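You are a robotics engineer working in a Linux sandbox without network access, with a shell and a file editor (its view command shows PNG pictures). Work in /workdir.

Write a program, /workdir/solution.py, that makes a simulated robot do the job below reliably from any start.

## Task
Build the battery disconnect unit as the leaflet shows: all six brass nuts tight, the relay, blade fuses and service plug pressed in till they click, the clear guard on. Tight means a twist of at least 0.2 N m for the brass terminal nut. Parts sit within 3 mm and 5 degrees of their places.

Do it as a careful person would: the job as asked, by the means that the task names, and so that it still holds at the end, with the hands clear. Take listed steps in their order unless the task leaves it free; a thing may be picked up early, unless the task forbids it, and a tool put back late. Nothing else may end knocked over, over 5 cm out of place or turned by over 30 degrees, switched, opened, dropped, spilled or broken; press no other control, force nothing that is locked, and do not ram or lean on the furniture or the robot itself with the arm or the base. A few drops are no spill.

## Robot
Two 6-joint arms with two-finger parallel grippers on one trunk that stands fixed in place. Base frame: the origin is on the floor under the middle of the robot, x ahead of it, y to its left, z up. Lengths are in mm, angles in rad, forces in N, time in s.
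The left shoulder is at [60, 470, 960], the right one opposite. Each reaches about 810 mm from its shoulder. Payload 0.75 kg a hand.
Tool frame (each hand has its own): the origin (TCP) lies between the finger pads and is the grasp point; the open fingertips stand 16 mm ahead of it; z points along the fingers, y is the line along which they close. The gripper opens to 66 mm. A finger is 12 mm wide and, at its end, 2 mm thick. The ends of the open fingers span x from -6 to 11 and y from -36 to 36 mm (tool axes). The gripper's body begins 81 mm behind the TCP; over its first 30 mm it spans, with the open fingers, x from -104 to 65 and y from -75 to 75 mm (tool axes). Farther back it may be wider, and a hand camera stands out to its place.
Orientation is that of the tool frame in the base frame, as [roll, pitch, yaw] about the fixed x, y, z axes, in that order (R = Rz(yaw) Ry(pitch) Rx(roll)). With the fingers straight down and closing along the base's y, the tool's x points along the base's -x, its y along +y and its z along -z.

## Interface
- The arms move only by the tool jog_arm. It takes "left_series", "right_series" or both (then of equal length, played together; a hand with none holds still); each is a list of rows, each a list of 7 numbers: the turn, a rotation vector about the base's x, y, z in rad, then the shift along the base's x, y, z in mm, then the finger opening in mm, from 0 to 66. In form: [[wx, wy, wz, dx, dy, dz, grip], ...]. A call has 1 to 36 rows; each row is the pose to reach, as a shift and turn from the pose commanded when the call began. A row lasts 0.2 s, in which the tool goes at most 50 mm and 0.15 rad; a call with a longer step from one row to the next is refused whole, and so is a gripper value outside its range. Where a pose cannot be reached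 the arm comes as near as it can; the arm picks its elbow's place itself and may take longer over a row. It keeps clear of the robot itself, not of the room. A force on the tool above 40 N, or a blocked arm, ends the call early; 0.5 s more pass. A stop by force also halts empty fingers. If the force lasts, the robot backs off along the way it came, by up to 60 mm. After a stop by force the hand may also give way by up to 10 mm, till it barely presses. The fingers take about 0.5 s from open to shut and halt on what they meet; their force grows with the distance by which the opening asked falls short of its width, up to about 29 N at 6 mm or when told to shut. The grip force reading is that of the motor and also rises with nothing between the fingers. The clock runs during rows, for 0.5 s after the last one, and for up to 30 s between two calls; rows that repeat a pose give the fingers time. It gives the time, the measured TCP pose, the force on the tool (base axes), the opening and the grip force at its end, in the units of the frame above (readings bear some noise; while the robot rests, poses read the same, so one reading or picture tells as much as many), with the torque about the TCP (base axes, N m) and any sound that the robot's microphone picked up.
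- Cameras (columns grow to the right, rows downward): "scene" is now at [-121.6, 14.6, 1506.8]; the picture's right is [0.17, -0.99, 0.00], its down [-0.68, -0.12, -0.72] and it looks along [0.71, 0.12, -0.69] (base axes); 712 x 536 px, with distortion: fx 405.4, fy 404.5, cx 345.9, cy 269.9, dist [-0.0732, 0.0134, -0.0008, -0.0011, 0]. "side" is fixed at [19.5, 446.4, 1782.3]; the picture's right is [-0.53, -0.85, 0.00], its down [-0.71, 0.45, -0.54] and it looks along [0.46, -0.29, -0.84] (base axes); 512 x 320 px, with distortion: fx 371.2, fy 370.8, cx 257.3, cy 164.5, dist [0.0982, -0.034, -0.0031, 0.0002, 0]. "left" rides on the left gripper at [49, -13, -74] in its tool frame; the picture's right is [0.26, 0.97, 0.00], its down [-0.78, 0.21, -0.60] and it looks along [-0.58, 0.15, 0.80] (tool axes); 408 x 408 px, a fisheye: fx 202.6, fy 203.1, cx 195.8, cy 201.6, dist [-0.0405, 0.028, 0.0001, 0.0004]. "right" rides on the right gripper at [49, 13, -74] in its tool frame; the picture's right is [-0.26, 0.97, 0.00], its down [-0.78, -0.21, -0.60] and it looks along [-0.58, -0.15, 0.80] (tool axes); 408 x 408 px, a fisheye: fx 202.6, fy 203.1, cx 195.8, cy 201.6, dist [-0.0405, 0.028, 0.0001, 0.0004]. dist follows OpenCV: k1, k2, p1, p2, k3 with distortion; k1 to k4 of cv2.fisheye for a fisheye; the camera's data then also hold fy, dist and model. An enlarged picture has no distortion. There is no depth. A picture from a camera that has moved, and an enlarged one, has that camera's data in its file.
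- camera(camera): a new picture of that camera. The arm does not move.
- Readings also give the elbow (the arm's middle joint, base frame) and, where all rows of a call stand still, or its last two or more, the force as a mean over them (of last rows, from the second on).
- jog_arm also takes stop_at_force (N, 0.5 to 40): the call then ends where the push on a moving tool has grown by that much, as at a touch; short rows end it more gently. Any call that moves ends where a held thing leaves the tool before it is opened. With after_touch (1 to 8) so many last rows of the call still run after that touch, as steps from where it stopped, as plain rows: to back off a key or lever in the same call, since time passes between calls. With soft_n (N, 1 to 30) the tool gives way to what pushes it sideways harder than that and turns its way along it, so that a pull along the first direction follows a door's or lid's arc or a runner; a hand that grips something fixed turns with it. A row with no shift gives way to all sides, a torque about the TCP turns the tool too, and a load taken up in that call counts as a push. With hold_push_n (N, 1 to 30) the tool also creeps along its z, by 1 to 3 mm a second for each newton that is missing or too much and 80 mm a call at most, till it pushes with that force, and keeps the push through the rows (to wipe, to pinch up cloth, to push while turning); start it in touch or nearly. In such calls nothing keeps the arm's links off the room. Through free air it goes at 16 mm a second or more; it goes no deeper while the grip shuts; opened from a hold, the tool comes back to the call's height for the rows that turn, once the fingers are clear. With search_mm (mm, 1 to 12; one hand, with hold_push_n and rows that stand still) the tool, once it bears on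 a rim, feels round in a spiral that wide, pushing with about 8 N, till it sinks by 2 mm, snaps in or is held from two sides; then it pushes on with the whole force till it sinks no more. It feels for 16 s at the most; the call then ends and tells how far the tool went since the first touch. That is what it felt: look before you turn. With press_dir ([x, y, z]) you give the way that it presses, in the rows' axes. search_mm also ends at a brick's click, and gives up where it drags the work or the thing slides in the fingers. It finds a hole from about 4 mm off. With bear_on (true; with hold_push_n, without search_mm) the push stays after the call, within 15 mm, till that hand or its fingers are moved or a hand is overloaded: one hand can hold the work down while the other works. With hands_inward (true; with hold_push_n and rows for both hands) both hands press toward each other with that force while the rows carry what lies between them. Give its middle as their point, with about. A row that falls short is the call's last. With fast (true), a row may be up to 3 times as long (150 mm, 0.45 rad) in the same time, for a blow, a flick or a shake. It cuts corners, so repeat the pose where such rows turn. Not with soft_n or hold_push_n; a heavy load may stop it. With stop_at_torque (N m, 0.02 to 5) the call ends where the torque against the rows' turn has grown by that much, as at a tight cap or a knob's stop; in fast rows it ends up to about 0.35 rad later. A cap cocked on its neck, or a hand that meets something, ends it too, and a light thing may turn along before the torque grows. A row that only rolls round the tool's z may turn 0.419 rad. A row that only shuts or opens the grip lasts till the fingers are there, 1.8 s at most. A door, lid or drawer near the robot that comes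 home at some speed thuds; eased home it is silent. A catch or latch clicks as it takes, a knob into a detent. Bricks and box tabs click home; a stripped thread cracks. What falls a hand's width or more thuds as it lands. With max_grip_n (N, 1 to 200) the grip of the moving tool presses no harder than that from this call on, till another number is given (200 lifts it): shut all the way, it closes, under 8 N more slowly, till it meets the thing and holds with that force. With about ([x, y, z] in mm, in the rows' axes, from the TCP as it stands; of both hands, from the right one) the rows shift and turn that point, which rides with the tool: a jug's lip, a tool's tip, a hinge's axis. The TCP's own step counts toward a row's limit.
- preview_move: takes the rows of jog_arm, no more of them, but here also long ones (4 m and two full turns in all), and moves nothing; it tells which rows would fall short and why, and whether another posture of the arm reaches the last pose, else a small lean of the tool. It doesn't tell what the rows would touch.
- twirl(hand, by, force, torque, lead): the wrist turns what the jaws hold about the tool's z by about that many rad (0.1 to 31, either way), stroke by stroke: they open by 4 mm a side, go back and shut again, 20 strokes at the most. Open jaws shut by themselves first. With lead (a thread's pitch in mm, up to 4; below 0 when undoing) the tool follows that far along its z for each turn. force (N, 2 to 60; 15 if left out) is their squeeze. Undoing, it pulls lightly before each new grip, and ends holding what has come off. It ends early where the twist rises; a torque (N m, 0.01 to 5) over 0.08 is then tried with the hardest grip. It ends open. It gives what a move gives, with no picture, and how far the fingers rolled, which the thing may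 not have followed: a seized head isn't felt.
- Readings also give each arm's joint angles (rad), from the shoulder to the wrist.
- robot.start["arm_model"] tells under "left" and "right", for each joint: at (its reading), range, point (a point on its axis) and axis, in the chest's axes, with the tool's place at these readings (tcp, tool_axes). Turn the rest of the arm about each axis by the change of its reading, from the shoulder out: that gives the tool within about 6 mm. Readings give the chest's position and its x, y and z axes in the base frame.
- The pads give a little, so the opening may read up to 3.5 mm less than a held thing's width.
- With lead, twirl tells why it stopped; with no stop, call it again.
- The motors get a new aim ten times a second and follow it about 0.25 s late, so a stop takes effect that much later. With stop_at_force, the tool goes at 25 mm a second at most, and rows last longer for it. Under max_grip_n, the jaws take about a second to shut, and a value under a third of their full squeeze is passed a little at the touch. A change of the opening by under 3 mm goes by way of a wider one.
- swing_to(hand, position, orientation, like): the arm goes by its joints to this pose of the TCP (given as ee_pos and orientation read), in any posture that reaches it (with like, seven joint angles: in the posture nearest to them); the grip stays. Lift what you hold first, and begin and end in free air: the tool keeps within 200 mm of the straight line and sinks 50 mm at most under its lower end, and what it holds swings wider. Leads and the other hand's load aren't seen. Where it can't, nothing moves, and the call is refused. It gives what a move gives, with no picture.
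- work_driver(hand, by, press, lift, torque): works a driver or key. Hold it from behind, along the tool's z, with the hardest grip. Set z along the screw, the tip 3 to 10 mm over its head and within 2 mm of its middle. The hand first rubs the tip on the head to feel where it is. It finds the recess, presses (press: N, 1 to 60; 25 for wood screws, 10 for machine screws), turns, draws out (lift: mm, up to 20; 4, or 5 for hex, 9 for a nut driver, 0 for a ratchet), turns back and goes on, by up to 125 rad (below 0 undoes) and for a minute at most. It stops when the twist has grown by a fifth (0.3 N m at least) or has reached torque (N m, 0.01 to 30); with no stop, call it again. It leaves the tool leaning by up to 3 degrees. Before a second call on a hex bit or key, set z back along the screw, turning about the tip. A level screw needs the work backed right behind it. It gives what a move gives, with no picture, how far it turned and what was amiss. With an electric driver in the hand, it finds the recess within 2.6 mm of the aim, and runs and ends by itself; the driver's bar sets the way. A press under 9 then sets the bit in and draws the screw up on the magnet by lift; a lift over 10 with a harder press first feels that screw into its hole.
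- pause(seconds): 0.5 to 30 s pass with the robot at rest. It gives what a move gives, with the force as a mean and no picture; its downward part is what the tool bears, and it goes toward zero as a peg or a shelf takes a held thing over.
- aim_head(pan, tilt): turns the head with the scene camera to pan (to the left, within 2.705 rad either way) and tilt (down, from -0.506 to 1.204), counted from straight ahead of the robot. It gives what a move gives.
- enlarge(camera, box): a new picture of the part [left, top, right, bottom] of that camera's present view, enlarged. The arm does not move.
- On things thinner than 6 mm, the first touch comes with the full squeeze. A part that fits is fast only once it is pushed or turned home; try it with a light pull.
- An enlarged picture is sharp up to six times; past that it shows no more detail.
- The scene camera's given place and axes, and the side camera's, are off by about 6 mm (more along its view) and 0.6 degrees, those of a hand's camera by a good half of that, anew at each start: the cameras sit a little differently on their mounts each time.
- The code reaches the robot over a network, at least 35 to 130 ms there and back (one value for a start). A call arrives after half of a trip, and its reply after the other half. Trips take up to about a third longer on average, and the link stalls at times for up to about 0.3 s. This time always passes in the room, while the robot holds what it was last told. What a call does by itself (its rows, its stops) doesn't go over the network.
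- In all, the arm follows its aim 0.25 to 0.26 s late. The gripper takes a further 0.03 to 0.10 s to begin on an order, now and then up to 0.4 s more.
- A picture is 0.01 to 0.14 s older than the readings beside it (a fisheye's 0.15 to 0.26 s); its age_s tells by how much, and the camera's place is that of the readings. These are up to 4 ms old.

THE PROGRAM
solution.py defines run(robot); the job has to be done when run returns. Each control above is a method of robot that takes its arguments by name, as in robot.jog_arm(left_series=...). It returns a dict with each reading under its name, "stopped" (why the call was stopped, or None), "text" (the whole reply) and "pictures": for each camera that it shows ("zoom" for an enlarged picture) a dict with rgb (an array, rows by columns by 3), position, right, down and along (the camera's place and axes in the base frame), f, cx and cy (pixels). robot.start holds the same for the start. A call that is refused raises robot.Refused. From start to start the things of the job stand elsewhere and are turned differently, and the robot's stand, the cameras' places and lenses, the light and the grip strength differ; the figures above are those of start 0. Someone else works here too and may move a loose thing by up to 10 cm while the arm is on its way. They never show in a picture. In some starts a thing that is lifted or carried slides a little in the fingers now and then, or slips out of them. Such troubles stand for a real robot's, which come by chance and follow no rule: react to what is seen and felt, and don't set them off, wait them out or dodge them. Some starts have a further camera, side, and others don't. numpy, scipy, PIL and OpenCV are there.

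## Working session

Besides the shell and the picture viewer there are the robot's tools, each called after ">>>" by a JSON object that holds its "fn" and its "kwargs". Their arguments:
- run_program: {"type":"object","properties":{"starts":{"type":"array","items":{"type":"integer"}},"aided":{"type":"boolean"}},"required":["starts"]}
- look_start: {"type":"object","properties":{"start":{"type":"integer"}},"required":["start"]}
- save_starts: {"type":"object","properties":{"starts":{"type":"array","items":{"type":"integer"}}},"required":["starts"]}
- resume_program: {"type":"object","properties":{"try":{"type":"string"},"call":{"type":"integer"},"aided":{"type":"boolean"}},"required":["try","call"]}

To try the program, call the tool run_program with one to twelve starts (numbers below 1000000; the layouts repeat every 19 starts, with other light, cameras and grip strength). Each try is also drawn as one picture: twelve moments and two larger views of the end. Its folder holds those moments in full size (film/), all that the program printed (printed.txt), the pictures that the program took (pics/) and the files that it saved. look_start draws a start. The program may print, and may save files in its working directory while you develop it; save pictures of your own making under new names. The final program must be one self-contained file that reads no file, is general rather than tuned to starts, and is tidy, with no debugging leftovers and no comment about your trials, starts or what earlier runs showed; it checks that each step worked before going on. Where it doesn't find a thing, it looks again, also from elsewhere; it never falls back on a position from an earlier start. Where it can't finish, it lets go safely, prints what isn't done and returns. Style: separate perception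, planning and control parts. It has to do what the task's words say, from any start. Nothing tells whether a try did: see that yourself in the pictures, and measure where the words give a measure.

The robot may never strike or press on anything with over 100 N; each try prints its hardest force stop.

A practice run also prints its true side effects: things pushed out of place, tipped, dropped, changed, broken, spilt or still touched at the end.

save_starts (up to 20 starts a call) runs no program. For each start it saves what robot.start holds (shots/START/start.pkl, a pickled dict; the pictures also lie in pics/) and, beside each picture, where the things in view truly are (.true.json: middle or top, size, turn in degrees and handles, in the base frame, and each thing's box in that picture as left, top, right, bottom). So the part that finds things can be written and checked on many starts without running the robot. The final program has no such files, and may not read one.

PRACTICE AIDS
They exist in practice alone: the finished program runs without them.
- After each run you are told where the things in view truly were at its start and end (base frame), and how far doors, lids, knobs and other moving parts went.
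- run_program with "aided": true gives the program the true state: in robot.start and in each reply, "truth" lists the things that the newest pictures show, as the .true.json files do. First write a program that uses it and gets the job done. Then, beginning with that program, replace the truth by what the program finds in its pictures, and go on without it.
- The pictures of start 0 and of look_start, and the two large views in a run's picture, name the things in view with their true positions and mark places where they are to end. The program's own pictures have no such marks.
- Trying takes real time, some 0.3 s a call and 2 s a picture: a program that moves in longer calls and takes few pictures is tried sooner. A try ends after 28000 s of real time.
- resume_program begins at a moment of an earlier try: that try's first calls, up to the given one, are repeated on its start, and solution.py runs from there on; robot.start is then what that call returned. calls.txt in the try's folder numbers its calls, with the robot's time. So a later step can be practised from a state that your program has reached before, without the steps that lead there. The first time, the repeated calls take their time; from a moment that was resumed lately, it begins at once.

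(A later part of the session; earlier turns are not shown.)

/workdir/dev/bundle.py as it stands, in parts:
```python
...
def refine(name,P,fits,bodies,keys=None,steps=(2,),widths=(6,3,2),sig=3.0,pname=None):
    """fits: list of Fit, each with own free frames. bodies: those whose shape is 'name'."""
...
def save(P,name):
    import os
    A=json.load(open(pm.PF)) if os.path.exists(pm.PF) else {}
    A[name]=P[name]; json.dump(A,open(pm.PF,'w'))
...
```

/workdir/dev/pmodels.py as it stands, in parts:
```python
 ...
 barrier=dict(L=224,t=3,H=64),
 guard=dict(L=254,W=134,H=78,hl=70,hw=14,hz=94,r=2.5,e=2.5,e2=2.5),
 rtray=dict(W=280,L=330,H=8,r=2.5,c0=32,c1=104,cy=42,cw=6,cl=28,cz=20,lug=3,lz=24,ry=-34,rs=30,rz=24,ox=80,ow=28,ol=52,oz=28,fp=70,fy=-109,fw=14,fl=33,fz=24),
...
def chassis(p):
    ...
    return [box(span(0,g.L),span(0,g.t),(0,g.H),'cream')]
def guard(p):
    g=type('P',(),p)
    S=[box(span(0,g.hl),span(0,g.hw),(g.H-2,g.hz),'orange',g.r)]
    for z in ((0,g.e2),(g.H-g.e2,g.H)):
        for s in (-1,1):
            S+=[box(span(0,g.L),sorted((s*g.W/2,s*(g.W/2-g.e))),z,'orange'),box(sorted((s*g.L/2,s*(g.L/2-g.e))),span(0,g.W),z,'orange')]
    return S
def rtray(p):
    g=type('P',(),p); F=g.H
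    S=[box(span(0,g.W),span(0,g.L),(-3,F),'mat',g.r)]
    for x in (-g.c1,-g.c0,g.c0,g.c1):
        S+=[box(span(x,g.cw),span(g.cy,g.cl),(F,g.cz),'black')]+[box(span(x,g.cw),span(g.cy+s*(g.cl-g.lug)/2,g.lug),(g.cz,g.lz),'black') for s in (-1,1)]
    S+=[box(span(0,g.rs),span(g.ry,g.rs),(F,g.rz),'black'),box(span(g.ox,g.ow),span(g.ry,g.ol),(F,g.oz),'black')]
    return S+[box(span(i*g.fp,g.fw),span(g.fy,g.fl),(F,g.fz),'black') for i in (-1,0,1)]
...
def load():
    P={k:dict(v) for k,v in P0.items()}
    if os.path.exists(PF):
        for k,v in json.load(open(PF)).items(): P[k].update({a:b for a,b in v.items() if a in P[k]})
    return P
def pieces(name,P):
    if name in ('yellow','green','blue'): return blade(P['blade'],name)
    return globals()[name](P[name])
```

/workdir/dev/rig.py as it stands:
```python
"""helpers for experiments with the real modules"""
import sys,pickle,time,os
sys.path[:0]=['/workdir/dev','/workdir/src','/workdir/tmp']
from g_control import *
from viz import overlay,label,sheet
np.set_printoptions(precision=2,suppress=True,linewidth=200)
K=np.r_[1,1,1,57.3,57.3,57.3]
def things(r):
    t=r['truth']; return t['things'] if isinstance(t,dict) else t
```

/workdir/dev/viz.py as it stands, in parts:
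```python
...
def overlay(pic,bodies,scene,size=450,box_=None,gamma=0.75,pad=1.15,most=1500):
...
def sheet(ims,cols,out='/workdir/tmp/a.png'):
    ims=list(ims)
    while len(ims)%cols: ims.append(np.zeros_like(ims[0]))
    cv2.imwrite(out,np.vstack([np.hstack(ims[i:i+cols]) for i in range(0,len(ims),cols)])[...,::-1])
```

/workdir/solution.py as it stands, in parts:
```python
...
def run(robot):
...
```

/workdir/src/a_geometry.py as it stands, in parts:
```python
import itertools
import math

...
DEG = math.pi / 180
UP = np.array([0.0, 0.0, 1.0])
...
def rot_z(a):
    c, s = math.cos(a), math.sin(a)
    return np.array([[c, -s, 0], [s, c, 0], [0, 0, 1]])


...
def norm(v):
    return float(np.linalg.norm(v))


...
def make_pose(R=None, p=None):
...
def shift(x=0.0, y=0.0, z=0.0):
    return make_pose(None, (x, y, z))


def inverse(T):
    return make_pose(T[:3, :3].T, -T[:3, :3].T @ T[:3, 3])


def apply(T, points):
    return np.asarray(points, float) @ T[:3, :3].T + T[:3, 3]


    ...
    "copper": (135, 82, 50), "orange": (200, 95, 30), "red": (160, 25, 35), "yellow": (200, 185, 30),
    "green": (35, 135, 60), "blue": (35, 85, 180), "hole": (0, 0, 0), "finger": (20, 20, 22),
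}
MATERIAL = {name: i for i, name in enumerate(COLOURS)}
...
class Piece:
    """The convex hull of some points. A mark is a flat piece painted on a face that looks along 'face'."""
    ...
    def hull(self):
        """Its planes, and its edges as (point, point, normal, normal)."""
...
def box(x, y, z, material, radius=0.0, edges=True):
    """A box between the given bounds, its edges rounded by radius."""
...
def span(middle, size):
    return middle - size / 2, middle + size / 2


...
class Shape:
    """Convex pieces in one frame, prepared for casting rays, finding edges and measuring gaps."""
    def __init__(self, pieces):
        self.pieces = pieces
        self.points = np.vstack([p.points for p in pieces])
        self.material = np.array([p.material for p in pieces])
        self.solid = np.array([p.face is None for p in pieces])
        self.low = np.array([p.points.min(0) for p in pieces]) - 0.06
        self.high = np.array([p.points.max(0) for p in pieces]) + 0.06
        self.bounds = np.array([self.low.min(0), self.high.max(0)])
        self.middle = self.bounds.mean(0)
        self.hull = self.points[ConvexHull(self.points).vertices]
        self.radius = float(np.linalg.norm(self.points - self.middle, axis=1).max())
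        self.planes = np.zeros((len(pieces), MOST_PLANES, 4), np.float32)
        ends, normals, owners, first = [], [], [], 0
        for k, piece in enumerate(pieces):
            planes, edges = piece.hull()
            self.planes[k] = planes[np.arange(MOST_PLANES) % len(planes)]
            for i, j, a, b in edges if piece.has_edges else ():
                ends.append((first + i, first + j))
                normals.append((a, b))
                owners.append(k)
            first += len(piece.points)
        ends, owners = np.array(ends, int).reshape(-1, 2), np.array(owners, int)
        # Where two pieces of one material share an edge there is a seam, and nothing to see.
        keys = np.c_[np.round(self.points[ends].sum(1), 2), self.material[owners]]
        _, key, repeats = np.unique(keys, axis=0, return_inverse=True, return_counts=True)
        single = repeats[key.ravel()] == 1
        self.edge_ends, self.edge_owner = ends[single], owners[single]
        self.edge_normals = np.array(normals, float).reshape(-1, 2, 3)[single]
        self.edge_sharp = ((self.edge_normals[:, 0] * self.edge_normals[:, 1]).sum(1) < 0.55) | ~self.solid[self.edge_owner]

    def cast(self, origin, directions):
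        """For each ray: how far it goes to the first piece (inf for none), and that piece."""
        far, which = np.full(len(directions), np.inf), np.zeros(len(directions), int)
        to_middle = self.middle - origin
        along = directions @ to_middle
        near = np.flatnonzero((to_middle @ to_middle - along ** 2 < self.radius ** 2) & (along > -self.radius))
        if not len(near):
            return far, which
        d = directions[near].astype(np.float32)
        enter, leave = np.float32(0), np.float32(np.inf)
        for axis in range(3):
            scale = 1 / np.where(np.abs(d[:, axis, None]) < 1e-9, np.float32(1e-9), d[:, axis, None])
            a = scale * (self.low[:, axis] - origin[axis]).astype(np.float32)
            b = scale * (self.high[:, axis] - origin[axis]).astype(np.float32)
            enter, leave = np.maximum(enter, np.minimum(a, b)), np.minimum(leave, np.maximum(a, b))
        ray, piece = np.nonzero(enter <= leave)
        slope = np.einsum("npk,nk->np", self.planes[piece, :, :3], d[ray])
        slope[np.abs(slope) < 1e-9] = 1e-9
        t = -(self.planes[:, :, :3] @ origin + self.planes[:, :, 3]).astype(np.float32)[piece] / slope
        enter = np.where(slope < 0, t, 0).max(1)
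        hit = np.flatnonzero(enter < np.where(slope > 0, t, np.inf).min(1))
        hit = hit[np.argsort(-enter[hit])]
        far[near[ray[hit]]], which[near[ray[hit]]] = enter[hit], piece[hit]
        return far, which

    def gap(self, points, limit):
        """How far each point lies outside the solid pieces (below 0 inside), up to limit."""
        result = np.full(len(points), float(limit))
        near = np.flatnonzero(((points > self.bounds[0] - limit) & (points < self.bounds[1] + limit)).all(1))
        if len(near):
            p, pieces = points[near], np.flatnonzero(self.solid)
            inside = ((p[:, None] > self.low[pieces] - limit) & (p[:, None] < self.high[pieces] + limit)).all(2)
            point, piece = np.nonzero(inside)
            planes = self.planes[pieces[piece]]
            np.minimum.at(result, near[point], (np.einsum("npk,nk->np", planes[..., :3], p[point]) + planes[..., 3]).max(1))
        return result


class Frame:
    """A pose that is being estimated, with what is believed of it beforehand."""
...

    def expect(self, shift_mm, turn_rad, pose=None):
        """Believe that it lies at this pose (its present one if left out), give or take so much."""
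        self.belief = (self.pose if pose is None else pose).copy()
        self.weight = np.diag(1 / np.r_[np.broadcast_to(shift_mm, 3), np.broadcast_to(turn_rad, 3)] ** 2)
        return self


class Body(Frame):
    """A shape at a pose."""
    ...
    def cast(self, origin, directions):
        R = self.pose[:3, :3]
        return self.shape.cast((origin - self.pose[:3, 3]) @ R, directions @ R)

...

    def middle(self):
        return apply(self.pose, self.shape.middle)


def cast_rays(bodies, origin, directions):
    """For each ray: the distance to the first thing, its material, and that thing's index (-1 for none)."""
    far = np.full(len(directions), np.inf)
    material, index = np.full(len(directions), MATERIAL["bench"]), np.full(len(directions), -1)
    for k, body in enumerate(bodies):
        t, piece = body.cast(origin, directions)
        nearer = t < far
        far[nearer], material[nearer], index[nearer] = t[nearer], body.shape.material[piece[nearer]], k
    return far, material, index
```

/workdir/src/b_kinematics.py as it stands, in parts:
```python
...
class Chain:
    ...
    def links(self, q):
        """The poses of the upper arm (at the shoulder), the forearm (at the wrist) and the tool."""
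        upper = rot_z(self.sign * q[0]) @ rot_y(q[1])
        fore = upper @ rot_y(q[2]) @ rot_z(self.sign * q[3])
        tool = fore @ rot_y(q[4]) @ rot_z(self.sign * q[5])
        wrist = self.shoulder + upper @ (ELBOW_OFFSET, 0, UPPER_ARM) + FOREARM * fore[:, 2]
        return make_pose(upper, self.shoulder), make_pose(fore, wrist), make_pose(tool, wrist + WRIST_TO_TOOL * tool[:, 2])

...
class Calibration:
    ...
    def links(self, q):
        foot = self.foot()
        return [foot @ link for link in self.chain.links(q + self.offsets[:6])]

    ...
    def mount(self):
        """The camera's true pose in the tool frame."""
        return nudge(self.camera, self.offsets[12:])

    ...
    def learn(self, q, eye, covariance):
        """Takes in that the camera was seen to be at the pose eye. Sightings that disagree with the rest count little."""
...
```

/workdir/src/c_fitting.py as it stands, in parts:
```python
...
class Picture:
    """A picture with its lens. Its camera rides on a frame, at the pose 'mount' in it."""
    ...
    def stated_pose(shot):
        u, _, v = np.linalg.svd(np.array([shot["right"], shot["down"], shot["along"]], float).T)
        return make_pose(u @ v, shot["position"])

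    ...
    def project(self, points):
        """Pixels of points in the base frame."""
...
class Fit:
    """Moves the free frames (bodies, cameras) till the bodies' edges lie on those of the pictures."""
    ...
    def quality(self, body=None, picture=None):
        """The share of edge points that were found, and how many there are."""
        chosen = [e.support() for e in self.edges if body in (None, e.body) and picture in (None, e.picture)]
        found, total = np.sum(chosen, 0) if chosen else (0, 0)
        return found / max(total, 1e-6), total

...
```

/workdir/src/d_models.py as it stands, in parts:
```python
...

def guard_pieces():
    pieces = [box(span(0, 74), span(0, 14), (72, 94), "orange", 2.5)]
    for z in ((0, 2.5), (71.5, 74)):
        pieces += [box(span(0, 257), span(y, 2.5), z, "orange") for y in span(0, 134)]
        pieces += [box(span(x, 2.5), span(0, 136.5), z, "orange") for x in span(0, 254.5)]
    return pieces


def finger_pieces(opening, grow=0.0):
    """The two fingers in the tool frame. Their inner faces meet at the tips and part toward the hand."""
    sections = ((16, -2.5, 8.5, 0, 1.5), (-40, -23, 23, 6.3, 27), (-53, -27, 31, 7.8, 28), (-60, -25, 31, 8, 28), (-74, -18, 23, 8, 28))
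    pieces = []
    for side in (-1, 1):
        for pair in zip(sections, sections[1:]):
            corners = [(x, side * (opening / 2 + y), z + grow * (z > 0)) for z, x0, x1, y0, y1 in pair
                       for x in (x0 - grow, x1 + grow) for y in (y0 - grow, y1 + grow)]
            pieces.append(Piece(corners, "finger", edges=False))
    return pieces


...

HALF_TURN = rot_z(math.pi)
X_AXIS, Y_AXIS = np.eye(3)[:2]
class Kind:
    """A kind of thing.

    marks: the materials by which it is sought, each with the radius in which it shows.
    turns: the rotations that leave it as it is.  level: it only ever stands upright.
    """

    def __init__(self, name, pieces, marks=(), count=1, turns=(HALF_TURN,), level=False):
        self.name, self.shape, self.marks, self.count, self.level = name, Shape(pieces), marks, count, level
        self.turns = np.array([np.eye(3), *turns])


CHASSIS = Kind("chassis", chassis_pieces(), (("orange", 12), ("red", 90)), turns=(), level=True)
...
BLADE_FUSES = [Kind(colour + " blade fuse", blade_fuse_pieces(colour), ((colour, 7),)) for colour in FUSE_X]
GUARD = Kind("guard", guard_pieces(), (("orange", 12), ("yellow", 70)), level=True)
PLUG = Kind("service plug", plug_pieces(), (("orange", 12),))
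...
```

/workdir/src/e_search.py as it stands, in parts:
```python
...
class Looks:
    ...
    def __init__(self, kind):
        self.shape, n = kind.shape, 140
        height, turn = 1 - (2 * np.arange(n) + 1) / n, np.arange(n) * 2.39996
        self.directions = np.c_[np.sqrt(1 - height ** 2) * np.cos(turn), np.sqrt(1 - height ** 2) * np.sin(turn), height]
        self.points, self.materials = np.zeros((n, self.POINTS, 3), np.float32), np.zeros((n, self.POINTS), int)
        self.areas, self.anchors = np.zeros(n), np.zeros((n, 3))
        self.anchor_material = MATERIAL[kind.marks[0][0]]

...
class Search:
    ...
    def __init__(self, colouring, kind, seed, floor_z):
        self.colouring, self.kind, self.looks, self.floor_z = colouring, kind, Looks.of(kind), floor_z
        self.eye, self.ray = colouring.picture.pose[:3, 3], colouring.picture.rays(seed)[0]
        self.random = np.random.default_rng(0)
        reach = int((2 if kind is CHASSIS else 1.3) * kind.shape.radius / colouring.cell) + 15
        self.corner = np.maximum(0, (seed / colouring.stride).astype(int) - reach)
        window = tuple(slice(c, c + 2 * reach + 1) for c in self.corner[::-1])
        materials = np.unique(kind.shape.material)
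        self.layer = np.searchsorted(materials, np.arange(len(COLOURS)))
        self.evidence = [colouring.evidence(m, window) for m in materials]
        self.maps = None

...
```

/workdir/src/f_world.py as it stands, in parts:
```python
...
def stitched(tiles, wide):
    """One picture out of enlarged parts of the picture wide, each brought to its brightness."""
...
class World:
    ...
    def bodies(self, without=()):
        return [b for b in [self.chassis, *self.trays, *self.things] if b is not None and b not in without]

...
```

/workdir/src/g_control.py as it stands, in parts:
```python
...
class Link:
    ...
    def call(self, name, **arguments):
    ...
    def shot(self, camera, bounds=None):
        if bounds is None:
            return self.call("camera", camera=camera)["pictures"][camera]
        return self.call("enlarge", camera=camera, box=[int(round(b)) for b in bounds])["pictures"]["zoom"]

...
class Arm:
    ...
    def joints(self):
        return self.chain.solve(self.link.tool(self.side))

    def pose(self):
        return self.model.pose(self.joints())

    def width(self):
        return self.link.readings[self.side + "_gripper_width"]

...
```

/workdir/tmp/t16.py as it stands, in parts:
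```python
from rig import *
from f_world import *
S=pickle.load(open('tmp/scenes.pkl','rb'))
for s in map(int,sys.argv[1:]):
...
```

```bash
cd /workdir; python3 - <<'E'
import re
s=open('dev/pmodels.py').read()
s=s.replace("guard=dict(L=254,W=134,H=78,hl=70,hw=14,hz=94,r=2.5,e=2.5,e2=2.5),","guard=dict(gL=255,gW=135,gH=73.5,ghl=70,ghw=16,hz=94,gr=2.5,t0=68.2,t1=73,l0=11.8,l1=17,tx=75,tw=33,ty0=-14.5,ty1=14.5),")
a=s.index("def guard(p):"); b=s.index("def rtray(p):")
s=s[:a]+'''def guard(p):
    g=type('P',(),p)
    S=[box(span(0,g.ghl),span(0,g.ghw),(g.gH-1.5,g.hz),'orange',g.gr)]
    for z in ((g.l0,g.l1),(g.t0,g.t1)):
        for s in (-1,1):
            S+=[box(span(0,g.gL),sorted((s*g.gW/2,s*(g.gW/2-0.2))),z,'orange'),box(sorted((s*g.gL/2,s*(g.gL/2-0.2))),span(0,g.gW),z,'orange')]
    for s in (-1,1): S.append(Piece([(s*(g.tx-g.tw/2),-s*g.ty0,g.gH),(s*(g.tx+g.tw/2),-s*g.ty0,g.gH),(s*g.tx,-s*g.ty1,g.gH)],'yellow',face=UP))
    return S
'''+s[b:]
open('dev/pmodels.py','w').write(s)
E
cat > tmp/t17.py <<'E'
import sys,time,pickle; sys.path[:0]=['/workdir/dev','/workdir/tmp']
from bundle import *
np.set_printoptions(precision=2,suppress=True,linewidth=200)
S=pickle.load(open('tmp/scenes.pkl','rb')); P=pm.load(); n='guard'
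sh=Shape(pm.pieces(n,P)); fits=[];bodies=[]; pics=[]
for s,(z,T,th,Tc) in S.items():
    pic=Picture(z,Frame(T)); t=[t for t in th if 'guard' in t['name']][0]; bb=[t for t in th if 'barrier' in t['name']][0]
    bar=Body(Shape(pm.pieces('barrier',P)),make_pose(rot_z(bb['yaw']*DEG),np.array(bb['centre'])-[0,0,32]))
    if t['tilt']: continue
    b=Body(sh,make_pose(rot_z(t['yaw']*DEG),np.array(t['centre'])-[0,0,47])).expect([1,1,.1],[.001,.001,.02])
    fits.append(Fit([(pic,b)],[b],[b,bar],most=2500).run((2,1),search=True)); bodies.append(b); pics.append((pic,b,bar))
for it in range(4): sg,dp=refine(n,P,fits,bodies,widths=(6,4,3) if it<1 else (5,3,2),steps=(2,) if it<1 else (1,),sig=2)
print(n,len(fits),np.array([f.run((1,)).quality()[0] for f in fits][:12]),' '.join(f'{k}={v}' + ('?' if sg.get(k,0)>.4 else '') for k,v in P[n].items())); save(P,n)
sheet([overlay(p,[b],[b,bar],700,pad=1.0,most=900)[130:570] for p,b,bar in pics[:4]],2)
E
./py tmp/t17.py
```

```text
guard 5 [0.61 0.58 0.6  0.63 0.57] gL=254.9 gW=135.15 gH=73.85 ghl=70.46 ghw=18.65 hz=95.02 gr=6.36 t0=67.6 t1=72.6 l0=11.48 l1=16.66 tx=75.04 tw=33.86 ty0=-14.91 ty1=14.95
```

View /workdir/tmp/a.png

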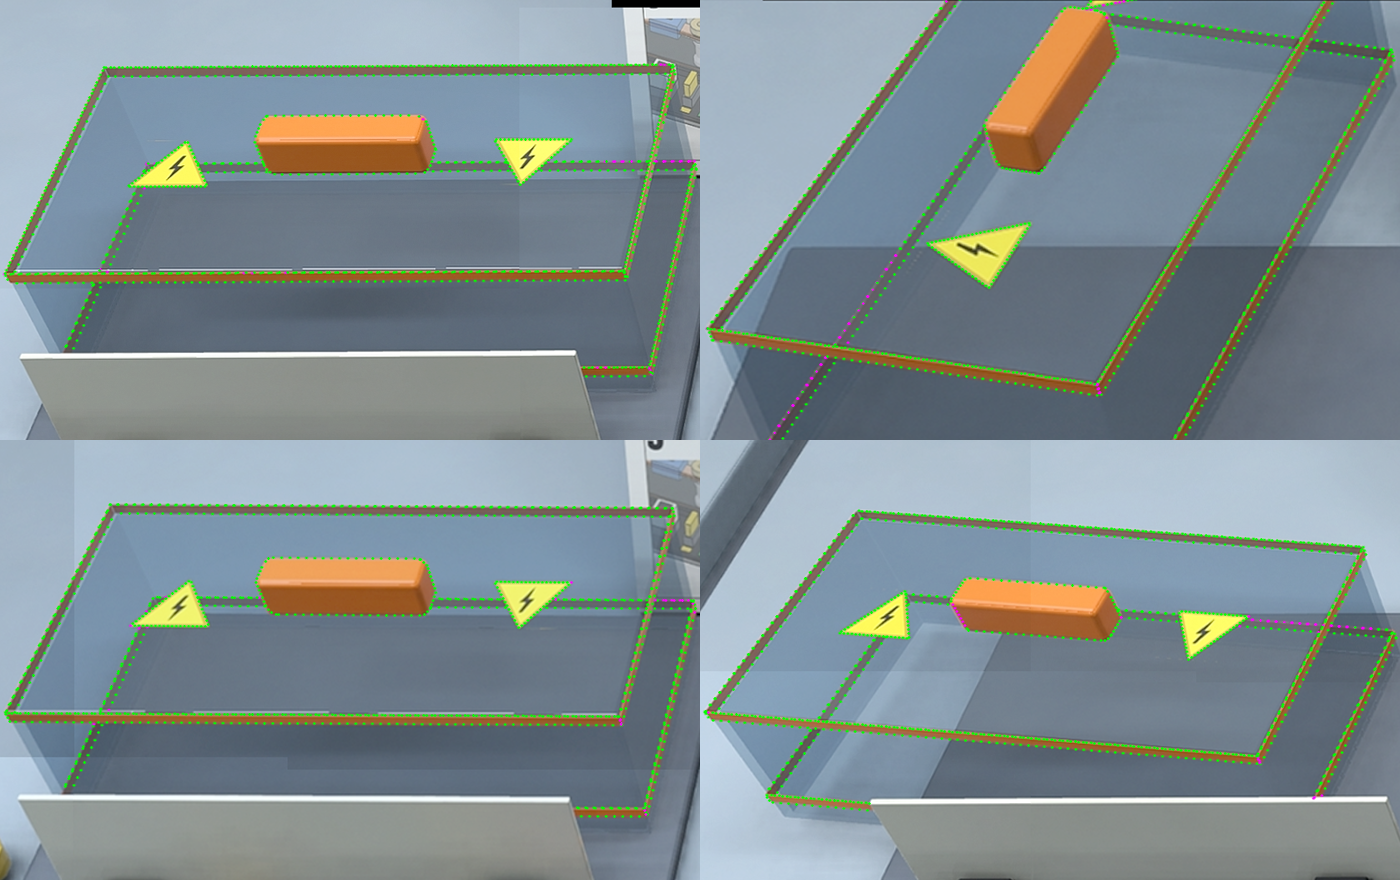

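```bash
cd /workdir; python3 - <<'E'
s=open('src/d_models.py').read()
a=s.index("def guard_pieces():"); b=s.index("def finger_pieces(")
s=s[:a]+'''def guard_top_pieces():
    signs = [Piece([(s * 58.1, s * 14.9, 73.9), (s * 92, s * 14.9, 73.9), (s * 75, -s * 14.9, 73.9)], "yellow", face=UP) for s in (-1, 1)]
    return signs + [box(span(0, 69.6), span(0, 16), (73.6, 94), "orange", 3.0)]


def guard_pieces():
    pieces = guard_top_pieces() + [box(span(0, 254), span(0, 134), (71, 73.8), "clear", edges=False)]
    for z, material, thickness in (((11.5, 16.6), "orange", 0.2), ((67.6, 72.6), "orange", 0.2), ((0, 71), "clear", 3.0)):
        for s in (-1, 1):
            pieces += [box(span(0, 254.9), sorted((s * 67.5, s * (67.5 - thickness))), z, material, edges=material != "clear"),
                       box(sorted((s * 127.45, s * (127.45 - thickness))), span(0, 135), z, material, edges=material != "clear")]
    return pieces


'''+s[b:]
s=s.replace('''    turns: the rotations that leave it as it is.  level: it only ever stands upright.
    """

    def __init__(self, name, pieces, marks=(), count=1, turns=(HALF_TURN,), level=False):
        self.name, self.shape, self.marks, self.count, self.level = name, Shape(pieces), marks, count, level
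''','''    turns: the rotations that leave it as it is.  level: it only ever stands upright.
    plain: the pieces that show their colours plainly, if not all do.
    """

    def __init__(self, name, pieces, marks=(), count=1, turns=(HALF_TURN,), level=False, plain=None):
        self.name, self.shape, self.marks, self.count, self.level = name, Shape(pieces), marks, count, level
        self.plain = Shape(plain) if plain else self.shape
''')
s=s.replace('''(("orange", 12), ("yellow", 70)), level=True)''','''(("orange", 12), ("yellow", 70)), level=True, plain=guard_top_pieces())''')
open('src/d_models.py','w').write(s)
s=open('src/a_geometry.py').read()
s=s.replace('''"hole": (0, 0, 0), "finger": (20, 20, 22),''','''"hole": (0, 0, 0), "finger": (20, 20, 22), "clear": (100, 120, 145),''')
s=s.replace('''        self.solid = np.array([p.face is None for p in pieces])
''','''        self.solid = np.array([p.face is None for p in pieces])
        self.opaque = self.material != MATERIAL["clear"]
''')
s=s.replace("ray, piece = np.nonzero(enter <= leave)","ray, piece = np.nonzero((enter <= leave) & self.opaque)")
open('src/a_geometry.py','w').write(s)
s=open('src/e_search.py').read()
s=s.replace("self.shape, n = kind.shape, 140","self.shape, n = kind.plain, 140")
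s=s.replace("materials = np.unique(kind.shape.material)","materials = np.unique(kind.plain.material)")
open('src/e_search.py','w').write(s)
E
./py tmp/t16.py 0 4 8 10 11 13
```

```text
0 bench 747.2 cam err [ 0.09 -0.59  0.4   0.03  0.02  0.01] trays [array([585.8, 380.4]), array([ 588.8, -230.3])] 2.6
time 13.0 missing []
4 bench 729.3 cam err [ 0.81  0.33  0.95 -0.02  0.07 -0.01] trays [array([489.3, 279.7]), array([ 486.6, -330.8])] 1.1
time 9.0 missing []
8 bench 739.2 cam err [ 0.21 -0.2   0.18  0.01  0.01  0.01] trays [array([587.5, 330.3]), array([ 587.6, -280.2])] 1.1
time 8.6 missing []
10 bench 737.7 cam err [-0.12 -2.61 -2.28  0.18 -0.08  0.05] trays [array([535.6, 380.4]), array([ 540. , -230.6])] 0.9
time 8.3 missing ['nut']
11 bench 732.1 cam err [ 0.61 -0.46  0.38  0.02  0.04  0.02] trays [array([487.6, 430.7]), array([ 487.7, -180. ])] 1.2
time 10.7 missing []
13 bench 747.4 cam err [ 0.41  0.6   0.71 -0.03  0.05 -0.02] trays [array([487.8, 280.1]), array([ 487.5, -330.3])] 1.8
time 11.9 missing []
```

```bash
cd /workdir; cat > tmp/v4.py <<'E'
from rig import *
L=pickle.load(open('runs/006_start13/log.pkl','rb'))
seen=set()
for n,k,r,tag in L:
    key=(n,k.get('camera'))
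    if key in seen: continue
    seen.add(key); print(n,{a:b for a,b in k.items() if 'series' not in a},[x for x in r if x!='pictures'],{c:{a:(np.shape(b) if a=='rgb' else b) for a,b in p.items()} for c,p in r['pictures'].items()} if n!='start' else '')
    if n=='jog_arm': print(r['text'])
E
./py tmp/v4.py; grep -E "chassis|barrier" tmp/all_truth.txt | cut -c1-90 | paste - - | sed 's/\[270.0, 220.0, 75.0\]//; s/\[224.0, 3.0, 64.0\]//'
```

```text
start {} ['stopped', 'text', 'clock', 'left_ee_pos', 'left_orientation', 'left_ft_force', 'left_ft_torque', 'left_gripper_width', 'left_finger_force', 'left_joint angles', 'left_elbow', 'right_ee_pos', 'right_orientation', 'right_ft_force', 'right_ft_torque', 'right_gripper_width', 'right_finger_force', 'right_joint angles', 'right_elbow', 'chest position', 'chest axes', 'head pan, tilt', 'truth', 'arm_model'] 
jog_arm {} ['stopped', 'text', 'clock', 'left_ee_pos', 'left_orientation', 'left_ft_force', 'left_ft_torque', 'left_gripper_width', 'left_finger_force', 'left_joint angles', 'left_elbow', 'right_ee_pos', 'right_orientation', 'right_ft_force', 'right_ft_torque', 'right_gripper_width', 'right_finger_force', 'right_joint angles', 'right_elbow', "left joints allow a turn about the tool's z of", "right joints allow a turn about the tool's z of", 'chest position', 'chest axes', 'head pan, tilt', 'truth'] {}
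clock: 4.3
left_ee_pos: [269.5, 608.2, 1025.8]
left_orientation: [-3.119, 0.003, -3.142]
left_ft_force: [-7.5, -7.3, -8.9]
left_ft_torque: [0.3, -0.27, 0.02]
left_gripper_width: 65.8
left_finger_force: 0.0
left_joint angles: [-0.6, -0.344, 0.0, 2.037, 0.021, 1.457, -0.602]
left_elbow: [23.5, 443.4, 1264.5]
right_ee_pos: [267.9, -608.6, 1024.7]
right_orientation: [3.133, 0.007, 3.14]
right_ft_force: [-0.7, 2.8, 3.8]
right_ft_torque: [0.15, 0.44, -0.02]
right_gripper_width: 65.9
right_finger_force: 0.1
right_joint angles: [-0.597, -0.353, 0.0, 2.049, 0.01, 1.445, -0.597]
right_elbow: [16.6, -444.0, 1261.2]
left joints allow a turn about the tool's z of: [2.443, -3.665]
right joints allow a turn about the tool's z of: [3.665, -2.443]
chest position: [0.0, -0.0, 960.1]
chest axes: [[1.0, 0.0, 0.0], [0.0, 1.0, 0.0], [0.0, 0.0, 1.0]]
head pan, tilt: [-0.089, 0.92]
aim_head {'pan': 0.0, 'tilt': 0.85} ['stopped', 'text', 'clock', 'left_ee_pos', 'left_orientation', 'left_ft_force', 'left_ft_torque', 'left_gripper_width', 'left_finger_force', 'left_joint angles', 'left_elbow', 'right_ee_pos', 'right_orientation', 'right_ft_force', 'right_ft_torque', 'right_gripper_width', 'right_finger_force', 'right_joint angles', 'right_elbow', 'chest position', 'chest axes', 'head pan, tilt', 'truth'] {}
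camera {'camera': 'scene'} ['stopped', 'text', 'taken', 'truth'] {'scene': {'position': array([-124.9,    0.1, 1499.5]), 'right': array([ 0., -1.,  0.]), 'down': array([-0.75, -0.  , -0.66]), 'along': array([ 0.66,  0.  , -0.75]), 'f': 364.2, 'cx': 345.9, 'cy': 269.9, 'fy': 363.4, 'dist': array([-0.07,  0.01, -0.  , -0.  ,  0.  ]), 'model': 'radial', 'age_s': 0.029, 'rgb': (536, 712, 3)}}
enlarge {'camera': 'scene', 'box': [58, 183, 174, 270]} ['stopped', 'text', '5.62 times; it has an f, cx and cy of its own', 'truth'] {'zoom': {'position': array([-124.9,    0.1, 1499.5]), 'right': array([ 0., -1.,  0.]), 'down': array([-0.75, -0.  , -0.66]), 'along': array([ 0.66,  0.  , -0.75]), 'f': 2047.4, 'cx': 1692.6, 'cy': 524.1, 'age_s': 0.019, 'rgb': (539, 712, 3)}}
camera {'camera': 'left'} ['stopped', 'text', 'taken', 'truth'] {'left': {'position': array([435. ,  91.6, 997.2]), 'right': array([ 0.47, -0.85,  0.21]), 'down': array([-0.8 , -0.31,  0.52]), 'along': array([-0.38, -0.42, -0.83]), 'f': 202.6, 'cx': 195.8, 'cy': 201.6, 'fy': 203.1, 'dist': array([-0.04,  0.03,  0.  ,  0.  ]), 'model': 'fisheye', 'age_s': 0.174, 'rgb': (408, 408, 3)}}
enlarge {'camera': 'left', 'box': [182, 20, 352, 190]} ['stopped', 'text', '0.90 times; it has an f, cx and cy of its own', 'truth'] {'zoom': {'position': array([435. ,  91.5, 997.3]), 'right': array([ 0.47, -0.85,  0.21]), 'down': array([-0.8 , -0.31,  0.52]), 'along': array([-0.38, -0.42, -0.83]), 'f': 182.0, 'cx': 17.6, 'cy': 390.0, 'age_s': 0.2, 'rgb': (408, 408, 3)}}
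camera {'camera': 'right'} ['stopped', 'text', 'taken', 'truth'] {'right': {'position': array([493.8, -12. , 985.9]), 'right': array([ 0.43, -0.9 , -0.06]), 'down': array([-0.88, -0.43,  0.22]), 'along': array([-0.22, -0.04, -0.97]), 'f': 202.6, 'cx': 195.8, 'cy': 201.6, 'fy': 203.1, 'dist': array([-0.04,  0.03,  0.  ,  0.  ]), 'model': 'fisheye', 'age_s': 0.228, 'rgb': (408, 408, 3)}}
enlarge {'camera': 'right', 'box': [138, 69, 308, 239]} ['stopped', 'text', '1.80 times; it has an f, cx and cy of its own', 'truth'] {'zoom': {'position': array([493.8, -12. , 985.9]), 'right': array([ 0.43, -0.9 , -0.06]), 'down': array([-0.88, -0.43,  0.22]), 'along': array([-0.22, -0.04, -0.97]), 'f': 365.1, 'cx': 128.6, 'cy': 329.8, 'age_s': 0.241, 'rgb': (408, 408, 3)}}
   disconnect unit chassis [588.0, 76.0, 778.0]  -88.0 0 [740.0, 815.0	   barrier plate [569.0, 380.0, 780.0]  -90.0 2 [748.0, 812.0] 
   disconnect unit chassis [553.0, 25.0, 778.0]  -90.0 0 [740.0, 815.0	   barrier plate [519.0, 330.0, 780.0]  -90.0 2 [748.0, 812.0] 
   disconnect unit chassis [510.0, 15.0, 778.0]  -92.0 0 [740.0, 815.0	   barrier plate [469.0, 330.0, 780.0]  -90.0 2 [748.0, 812.0] 
   disconnect unit chassis [503.0, -25.0, 778.0]  -90.0 0 [740.0, 815.	   barrier plate [469.0, 280.0, 780.0]  -90.0 2 [748.0, 812.0] 
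   disconnect unit chassis [492.0, -28.0, 778.0]  -90.0 0 [740.0, 815.	   barrier plate [469.0, 280.0, 780.0]  -90.0 2 [748.0, 812.0] 
   disconnect unit chassis [553.0, -25.0, 778.0]  -90.0 0 [740.0, 815.	   barrier plate [519.0, 280.0, 780.0]  -90.0 2 [748.0, 812.0] 
   disconnect unit chassis [499.0, 23.0, 778.0]  -94.0 0 [740.0, 815.0	   barrier plate [469.0, 330.0, 780.0]  -90.0 2 [748.0, 812.0] 
   disconnect unit chassis [498.0, 76.0, 778.0]  -90.0 0 [740.0, 815.0	   barrier plate [469.0, 380.0, 780.0]  -90.0 2 [748.0, 812.0] 
   disconnect unit chassis [577.0, 18.0, 778.0]  -90.0 0 [740.0, 815.0	   barrier plate [569.0, 330.0, 780.0]  -90.0 2 [748.0, 812.0] 
   disconnect unit chassis [559.0, 37.0, 778.0]  -89.0 0 [740.0, 815.0	   barrier plate [519.0, 330.0, 780.0]  -90.0 2 [748.0, 812.0] 
   disconnect unit chassis [550.0, 98.0, 778.0]  176.0 0 [740.0, 815.0	   barrier plate [519.0, 380.0, 780.0]  -90.0 2 [748.0, 812.0] 
   disconnect unit chassis [503.0, 125.0, 778.0]  -90.0 0 [740.0, 815.	   barrier plate [469.0, 430.0, 780.0]  -90.0 2 [748.0, 812.0] 
   disconnect unit chassis [503.0, 75.0, 778.0]  -90.0 0 [740.0, 815.0	   barrier plate [469.0, 380.0, 780.0]  -90.0 2 [748.0, 812.0] 
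   disconnect unit chassis [503.0, -25.0, 778.0]  -90.0 0 [740.0, 815.	   barrier plate [469.0, 280.0, 780.0]  -90.0 2 [748.0, 812.0] 
   disconnect unit chassis [504.0, 71.0, 778.0]  -89.0 0 [740.0, 815.0	   barrier plate [469.0, 380.0, 780.0]  -90.0 2 [748.0, 812.0] 
   disconnect unit chassis [503.0, 25.0, 778.0]  -90.0 0 [740.0, 815.0	   barrier plate [469.0, 330.0, 780.0]  -90.0 2 [748.0, 812.0] 
   disconnect unit chassis [503.0, 75.0, 778.0]  -90.0 0 [740.0, 815.0	   barrier plate [469.0, 380.0, 780.0]  -90.0 2 [748.0, 812.0] 
   disconnect unit chassis [603.0, -25.0, 778.0]  -90.0 0 [740.0, 815.	   barrier plate [569.0, 280.0, 780.0]  -90.0 2 [748.0, 812.0] 
   disconnect unit chassis [509.0, 77.0, 778.0]  -88.0 0 [740.0, 815.0	   barrier plate [469.0, 380.0, 780.0]  -90.0 2 [748.0, 812.0] 
```

```bash
cd /workdir; python3 - <<'E'
s=open('src/a_geometry.py').read()
s=s.replace("import itertools\n","import functools\nimport itertools\n")
s=s.replace('''    def gap(self, points, limit):
        """How far each point lies outside the solid pieces''','''    @functools.cached_property
    def cloud(self):
        """Points along the edges of the solid pieces."""
        spacing, points = 2.5 if self.radius < 190 else 12.0, []
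        for piece in itertools.compress(self.pieces, self.solid):
            for i, j, _, _ in piece.hull()[1]:
                a, b = piece.points[[i, j]]
                points.append(np.linspace(a, b, int(norm(b - a) / spacing) + 2))
        points = np.vstack([self.hull] + points)
        return points[np.unique(np.floor(points / (0.8 * spacing)), axis=0, return_index=True)[1]]

    def gap(self, points, limit):
        """How far each point lies outside the solid pieces''')
s=s.replace('''    def expect(self, shift_mm, turn_rad, pose=None):
        """Believe that it lies at this pose (its present one if left out), give or take so much."""
        self.belief = (self.pose if pose is None else pose).copy()
        self.weight = np.diag(1 / np.r_[np.broadcast_to(shift_mm, 3), np.broadcast_to(turn_rad, 3)] ** 2)
        return self
''','''    def expect(self, shift_mm, turn_rad, pose=None, axes=np.eye(3)):
        """Believe that it lies at this pose (its present one if left out), give or take so much along and about these axes."""
        self.belief, both = (self.pose if pose is None else pose).copy(), np.kron(np.eye(2), axes)
        self.weight = both @ np.diag(1 / np.r_[np.broadcast_to(shift_mm, 3), np.broadcast_to(turn_rad, 3)] ** 2) @ both.T
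        return self
''')
s=s.replace('''    def middle(self):
        return apply(self.pose, self.shape.middle)
''','''    def middle(self):
        return apply(self.pose, self.shape.middle)

    def corners(self):
        return apply(self.pose, self.shape.hull)

    def gap_to(self, other, limit):
        """The gap between two bodies, up to limit."""
        T = inverse(other.pose) @ self.pose
        for a, b, S in ((self, other, T), (other, self, inverse(T))):
            corners = apply(S, a.shape.hull)
            if (corners.min(0) > b.shape.bounds[1] + limit).any() or (corners.max(0) < b.shape.bounds[0] - limit).any():
                return limit
        return min(other.shape.gap(apply(T, self.shape.cloud), limit).min(), self.shape.gap(apply(inverse(T), other.shape.cloud), limit).min())
''')
open('src/a_geometry.py','w').write(s)
E
cat > src/h_sight.py <<'E'
from f_world import *  # build: drop
from g_control import *  # build: drop

# ----------------------------------------------------------------------------
# Perception: taking pictures and measuring in them
# ----------------------------------------------------------------------------

HEAD_AIM = dict(pan=0.0, tilt=0.85)
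SURVEYED = np.array(list(itertools.product((235, 880), (-690, 690), (740, 800))), float)


class Eyes:
    """The head's camera, which stays as it is aimed, and the cameras of the hands."""

    def __init__(self, link, world, arms):
        self.link, self.world, self.arms = link, world, arms
        self.head = None

    def robot(self):
        return [body for arm in self.arms for body in arm.bodies()]

    def scene(self):
        return self.world.bodies() + self.world.furniture + self.robot()

    def survey(self):
        """One sharp picture of the whole bench."""
        if self.head is None:
            self.link.call("aim_head", **HEAD_AIM)
        wide = self.link.shot("scene")
        self.head = self.head or Frame(Picture.stated_pose(wide))
        picture = Picture(wide, self.head)
        pixels = np.clip(picture.project(SURVEYED), 0, picture.size)
        tile = np.round(picture.size / 5.5)
        starts = [np.linspace(a, b - t, int((b - a - t) / (t - 12)) + 2) for a, b, t in zip(pixels.min(0), pixels.max(0), tile)]
        tiles = [self.link.shot("scene", (u, v, u + tile[0], v + tile[1])) for v in starts[1] for u in starts[0]]
        return Picture(stitched(tiles, wide), self.head)

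    def _close_up(self, camera, frame, points, margin):
        lens = Picture(self.link.robot.start["pictures"][camera], frame)
        pixels = np.clip(lens.project((points[:, None] + margin * np.vstack([np.eye(3), -np.eye(3)])).reshape(-1, 3)), 0, lens.size)
        size = lens.size * np.clip((np.ptp(pixels, axis=0) / lens.size).max(), 1 / 6, 1)
        if size[0] > 0.55 * lens.size[0]:
            return Picture(self.link.shot(camera), frame)
        low = np.clip((pixels.min(0) + pixels.max(0) - size) / 2, 0, lens.size - size)
        return Picture(self.link.shot(camera, np.r_[low, low + size]), frame)

    def from_head(self, points, margin=10.0):
        return self._close_up("scene", self.head, points, margin)

    def from_hand(self, arm, points=None, margin=5.0, frame=None):
        """The hand's picture of these points, or its whole picture."""
        frame = frame or Frame(arm.eye())
        return Picture(self.link.shot(arm.side), frame) if points is None else self._close_up(arm.side, frame, points, margin)

    def take_bearings(self, arm):
        """Finds where the hand's camera is from the chassis and the mats, and corrects the arm's model. Tells whether it could."""
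        q, frame = arm.joints(), Frame(arm.eye())
        doubt = arm.model.doubt(q)
        frame.belief, frame.weight = frame.pose.copy(), np.linalg.inv(2 * doubt)
        wide, marks = self.from_hand(arm, frame=frame), [self.world.chassis] + self.world.trays
        pairs, scene = [(wide, body) for body in marks], self.scene()
        if np.trace(doubt[3:, 3:]) > DEG ** 2:
            for step in (3, 2):
                Fit(pairs, [frame], scene, 400).run((step,), search=True)
        Fit(pairs, [frame], scene, 600).run((2, 1))
        close = self.from_hand(arm, apply(self.world.chassis.pose, [(-60, -75, 30), (60, -75, 30), (0, 36, 60)]), frame=frame)
        frame.expect(3, DEG)
        fit = Fit(pairs + [(close, self.world.chassis)], [frame], scene, 900).run((1, 1))
        quality, count = fit.quality(self.world.chassis)
        self.last = fit, quality, count  # build: drop
        if quality > 0.3 and count > 100:
            arm.model.learn(q, frame.pose, frame.covariance)
            return True
        return False
E
python3 - <<'E'
s=open('/workdir/src/g_control.py').read()
s=s.replace('''    def width(self):
''','''    def eye(self):
        return self.pose() @ self.model.mount()

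    def bodies(self, q=None, opening=None):
        """The upper arm, the forearm, the palm and the two fingers."""
        upper, fore, tool = self.model.links(self.joints() if q is None else q)
        return [Body(UPPER_ARM_SHAPE, upper), Body(FOREARM_SHAPE, fore)] + hand_bodies(self.side, tool, self.width() if opening is None else opening)

    def width(self):
''')
open('/workdir/src/g_control.py','w').write(s)
s=open('/workdir/src/d_models.py').read()
a=s.index("def finger_pieces("); b=s.index("HALF_TURN = ")
s=s[:a]+'''def finger_pieces(side):
    """A finger of the shut hand, in the tool frame. The inner faces meet at the tips and part toward the palm."""
    sections = ((16, -2.5, 8.5, 0, 1.5), (-40, -23, 23, 6.3, 27), (-53, -27, 31, 7.8, 28), (-60, -25, 31, 8, 28), (-74, -18, 23, 8, 28))
    return [Piece([(x, side * y, z) for z, x0, x1, y0, y1 in pair for x in (x0, x1) for y in (y0, y1)], "finger", edges=False)
            for pair in zip(sections, sections[1:])]


def palm_pieces(side):
    """The rest of the hand: the rail, the wrist, the big camera on its bracket and the small camera."""
    boxes = (((-34, 34), (-76, 76), (-98, -76)), ((-32, 32), (-30, 30), (-215, -98)), ((-104, -30), (-23, 23), (-130, -81)),
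             ((32, 66), span(13 if side == "right" else -13, 26), (-98, -66)))
    return [box(*bounds, material, edges=False) for bounds, material in zip(boxes, ["finger"] * 3 + ["clear"])]


FINGER_SHAPES = {side: Shape(finger_pieces(side)) for side in (-1, 1)}
PALM_SHAPES = {side: Shape(palm_pieces(side)) for side in ("left", "right")}
FOREARM_SHAPE = Shape([box((-35, 35), (-45, 45), (-320, 30), "finger", edges=False)])
UPPER_ARM_SHAPE = Shape([box((-35, 35), (-45, 45), (0, 320), "finger", edges=False), box((0, 95), (-45, 45), (265, 335), "finger", edges=False)])


def hand_bodies(side, T, opening):
    return [Body(PALM_SHAPES[side], T)] + [Body(shape, T @ shift(y=s * opening / 2)) for s, shape in FINGER_SHAPES.items()]


'''+s[b:]
open('/workdir/src/d_models.py','w').write(s)
E
```

```text
(no output)
```

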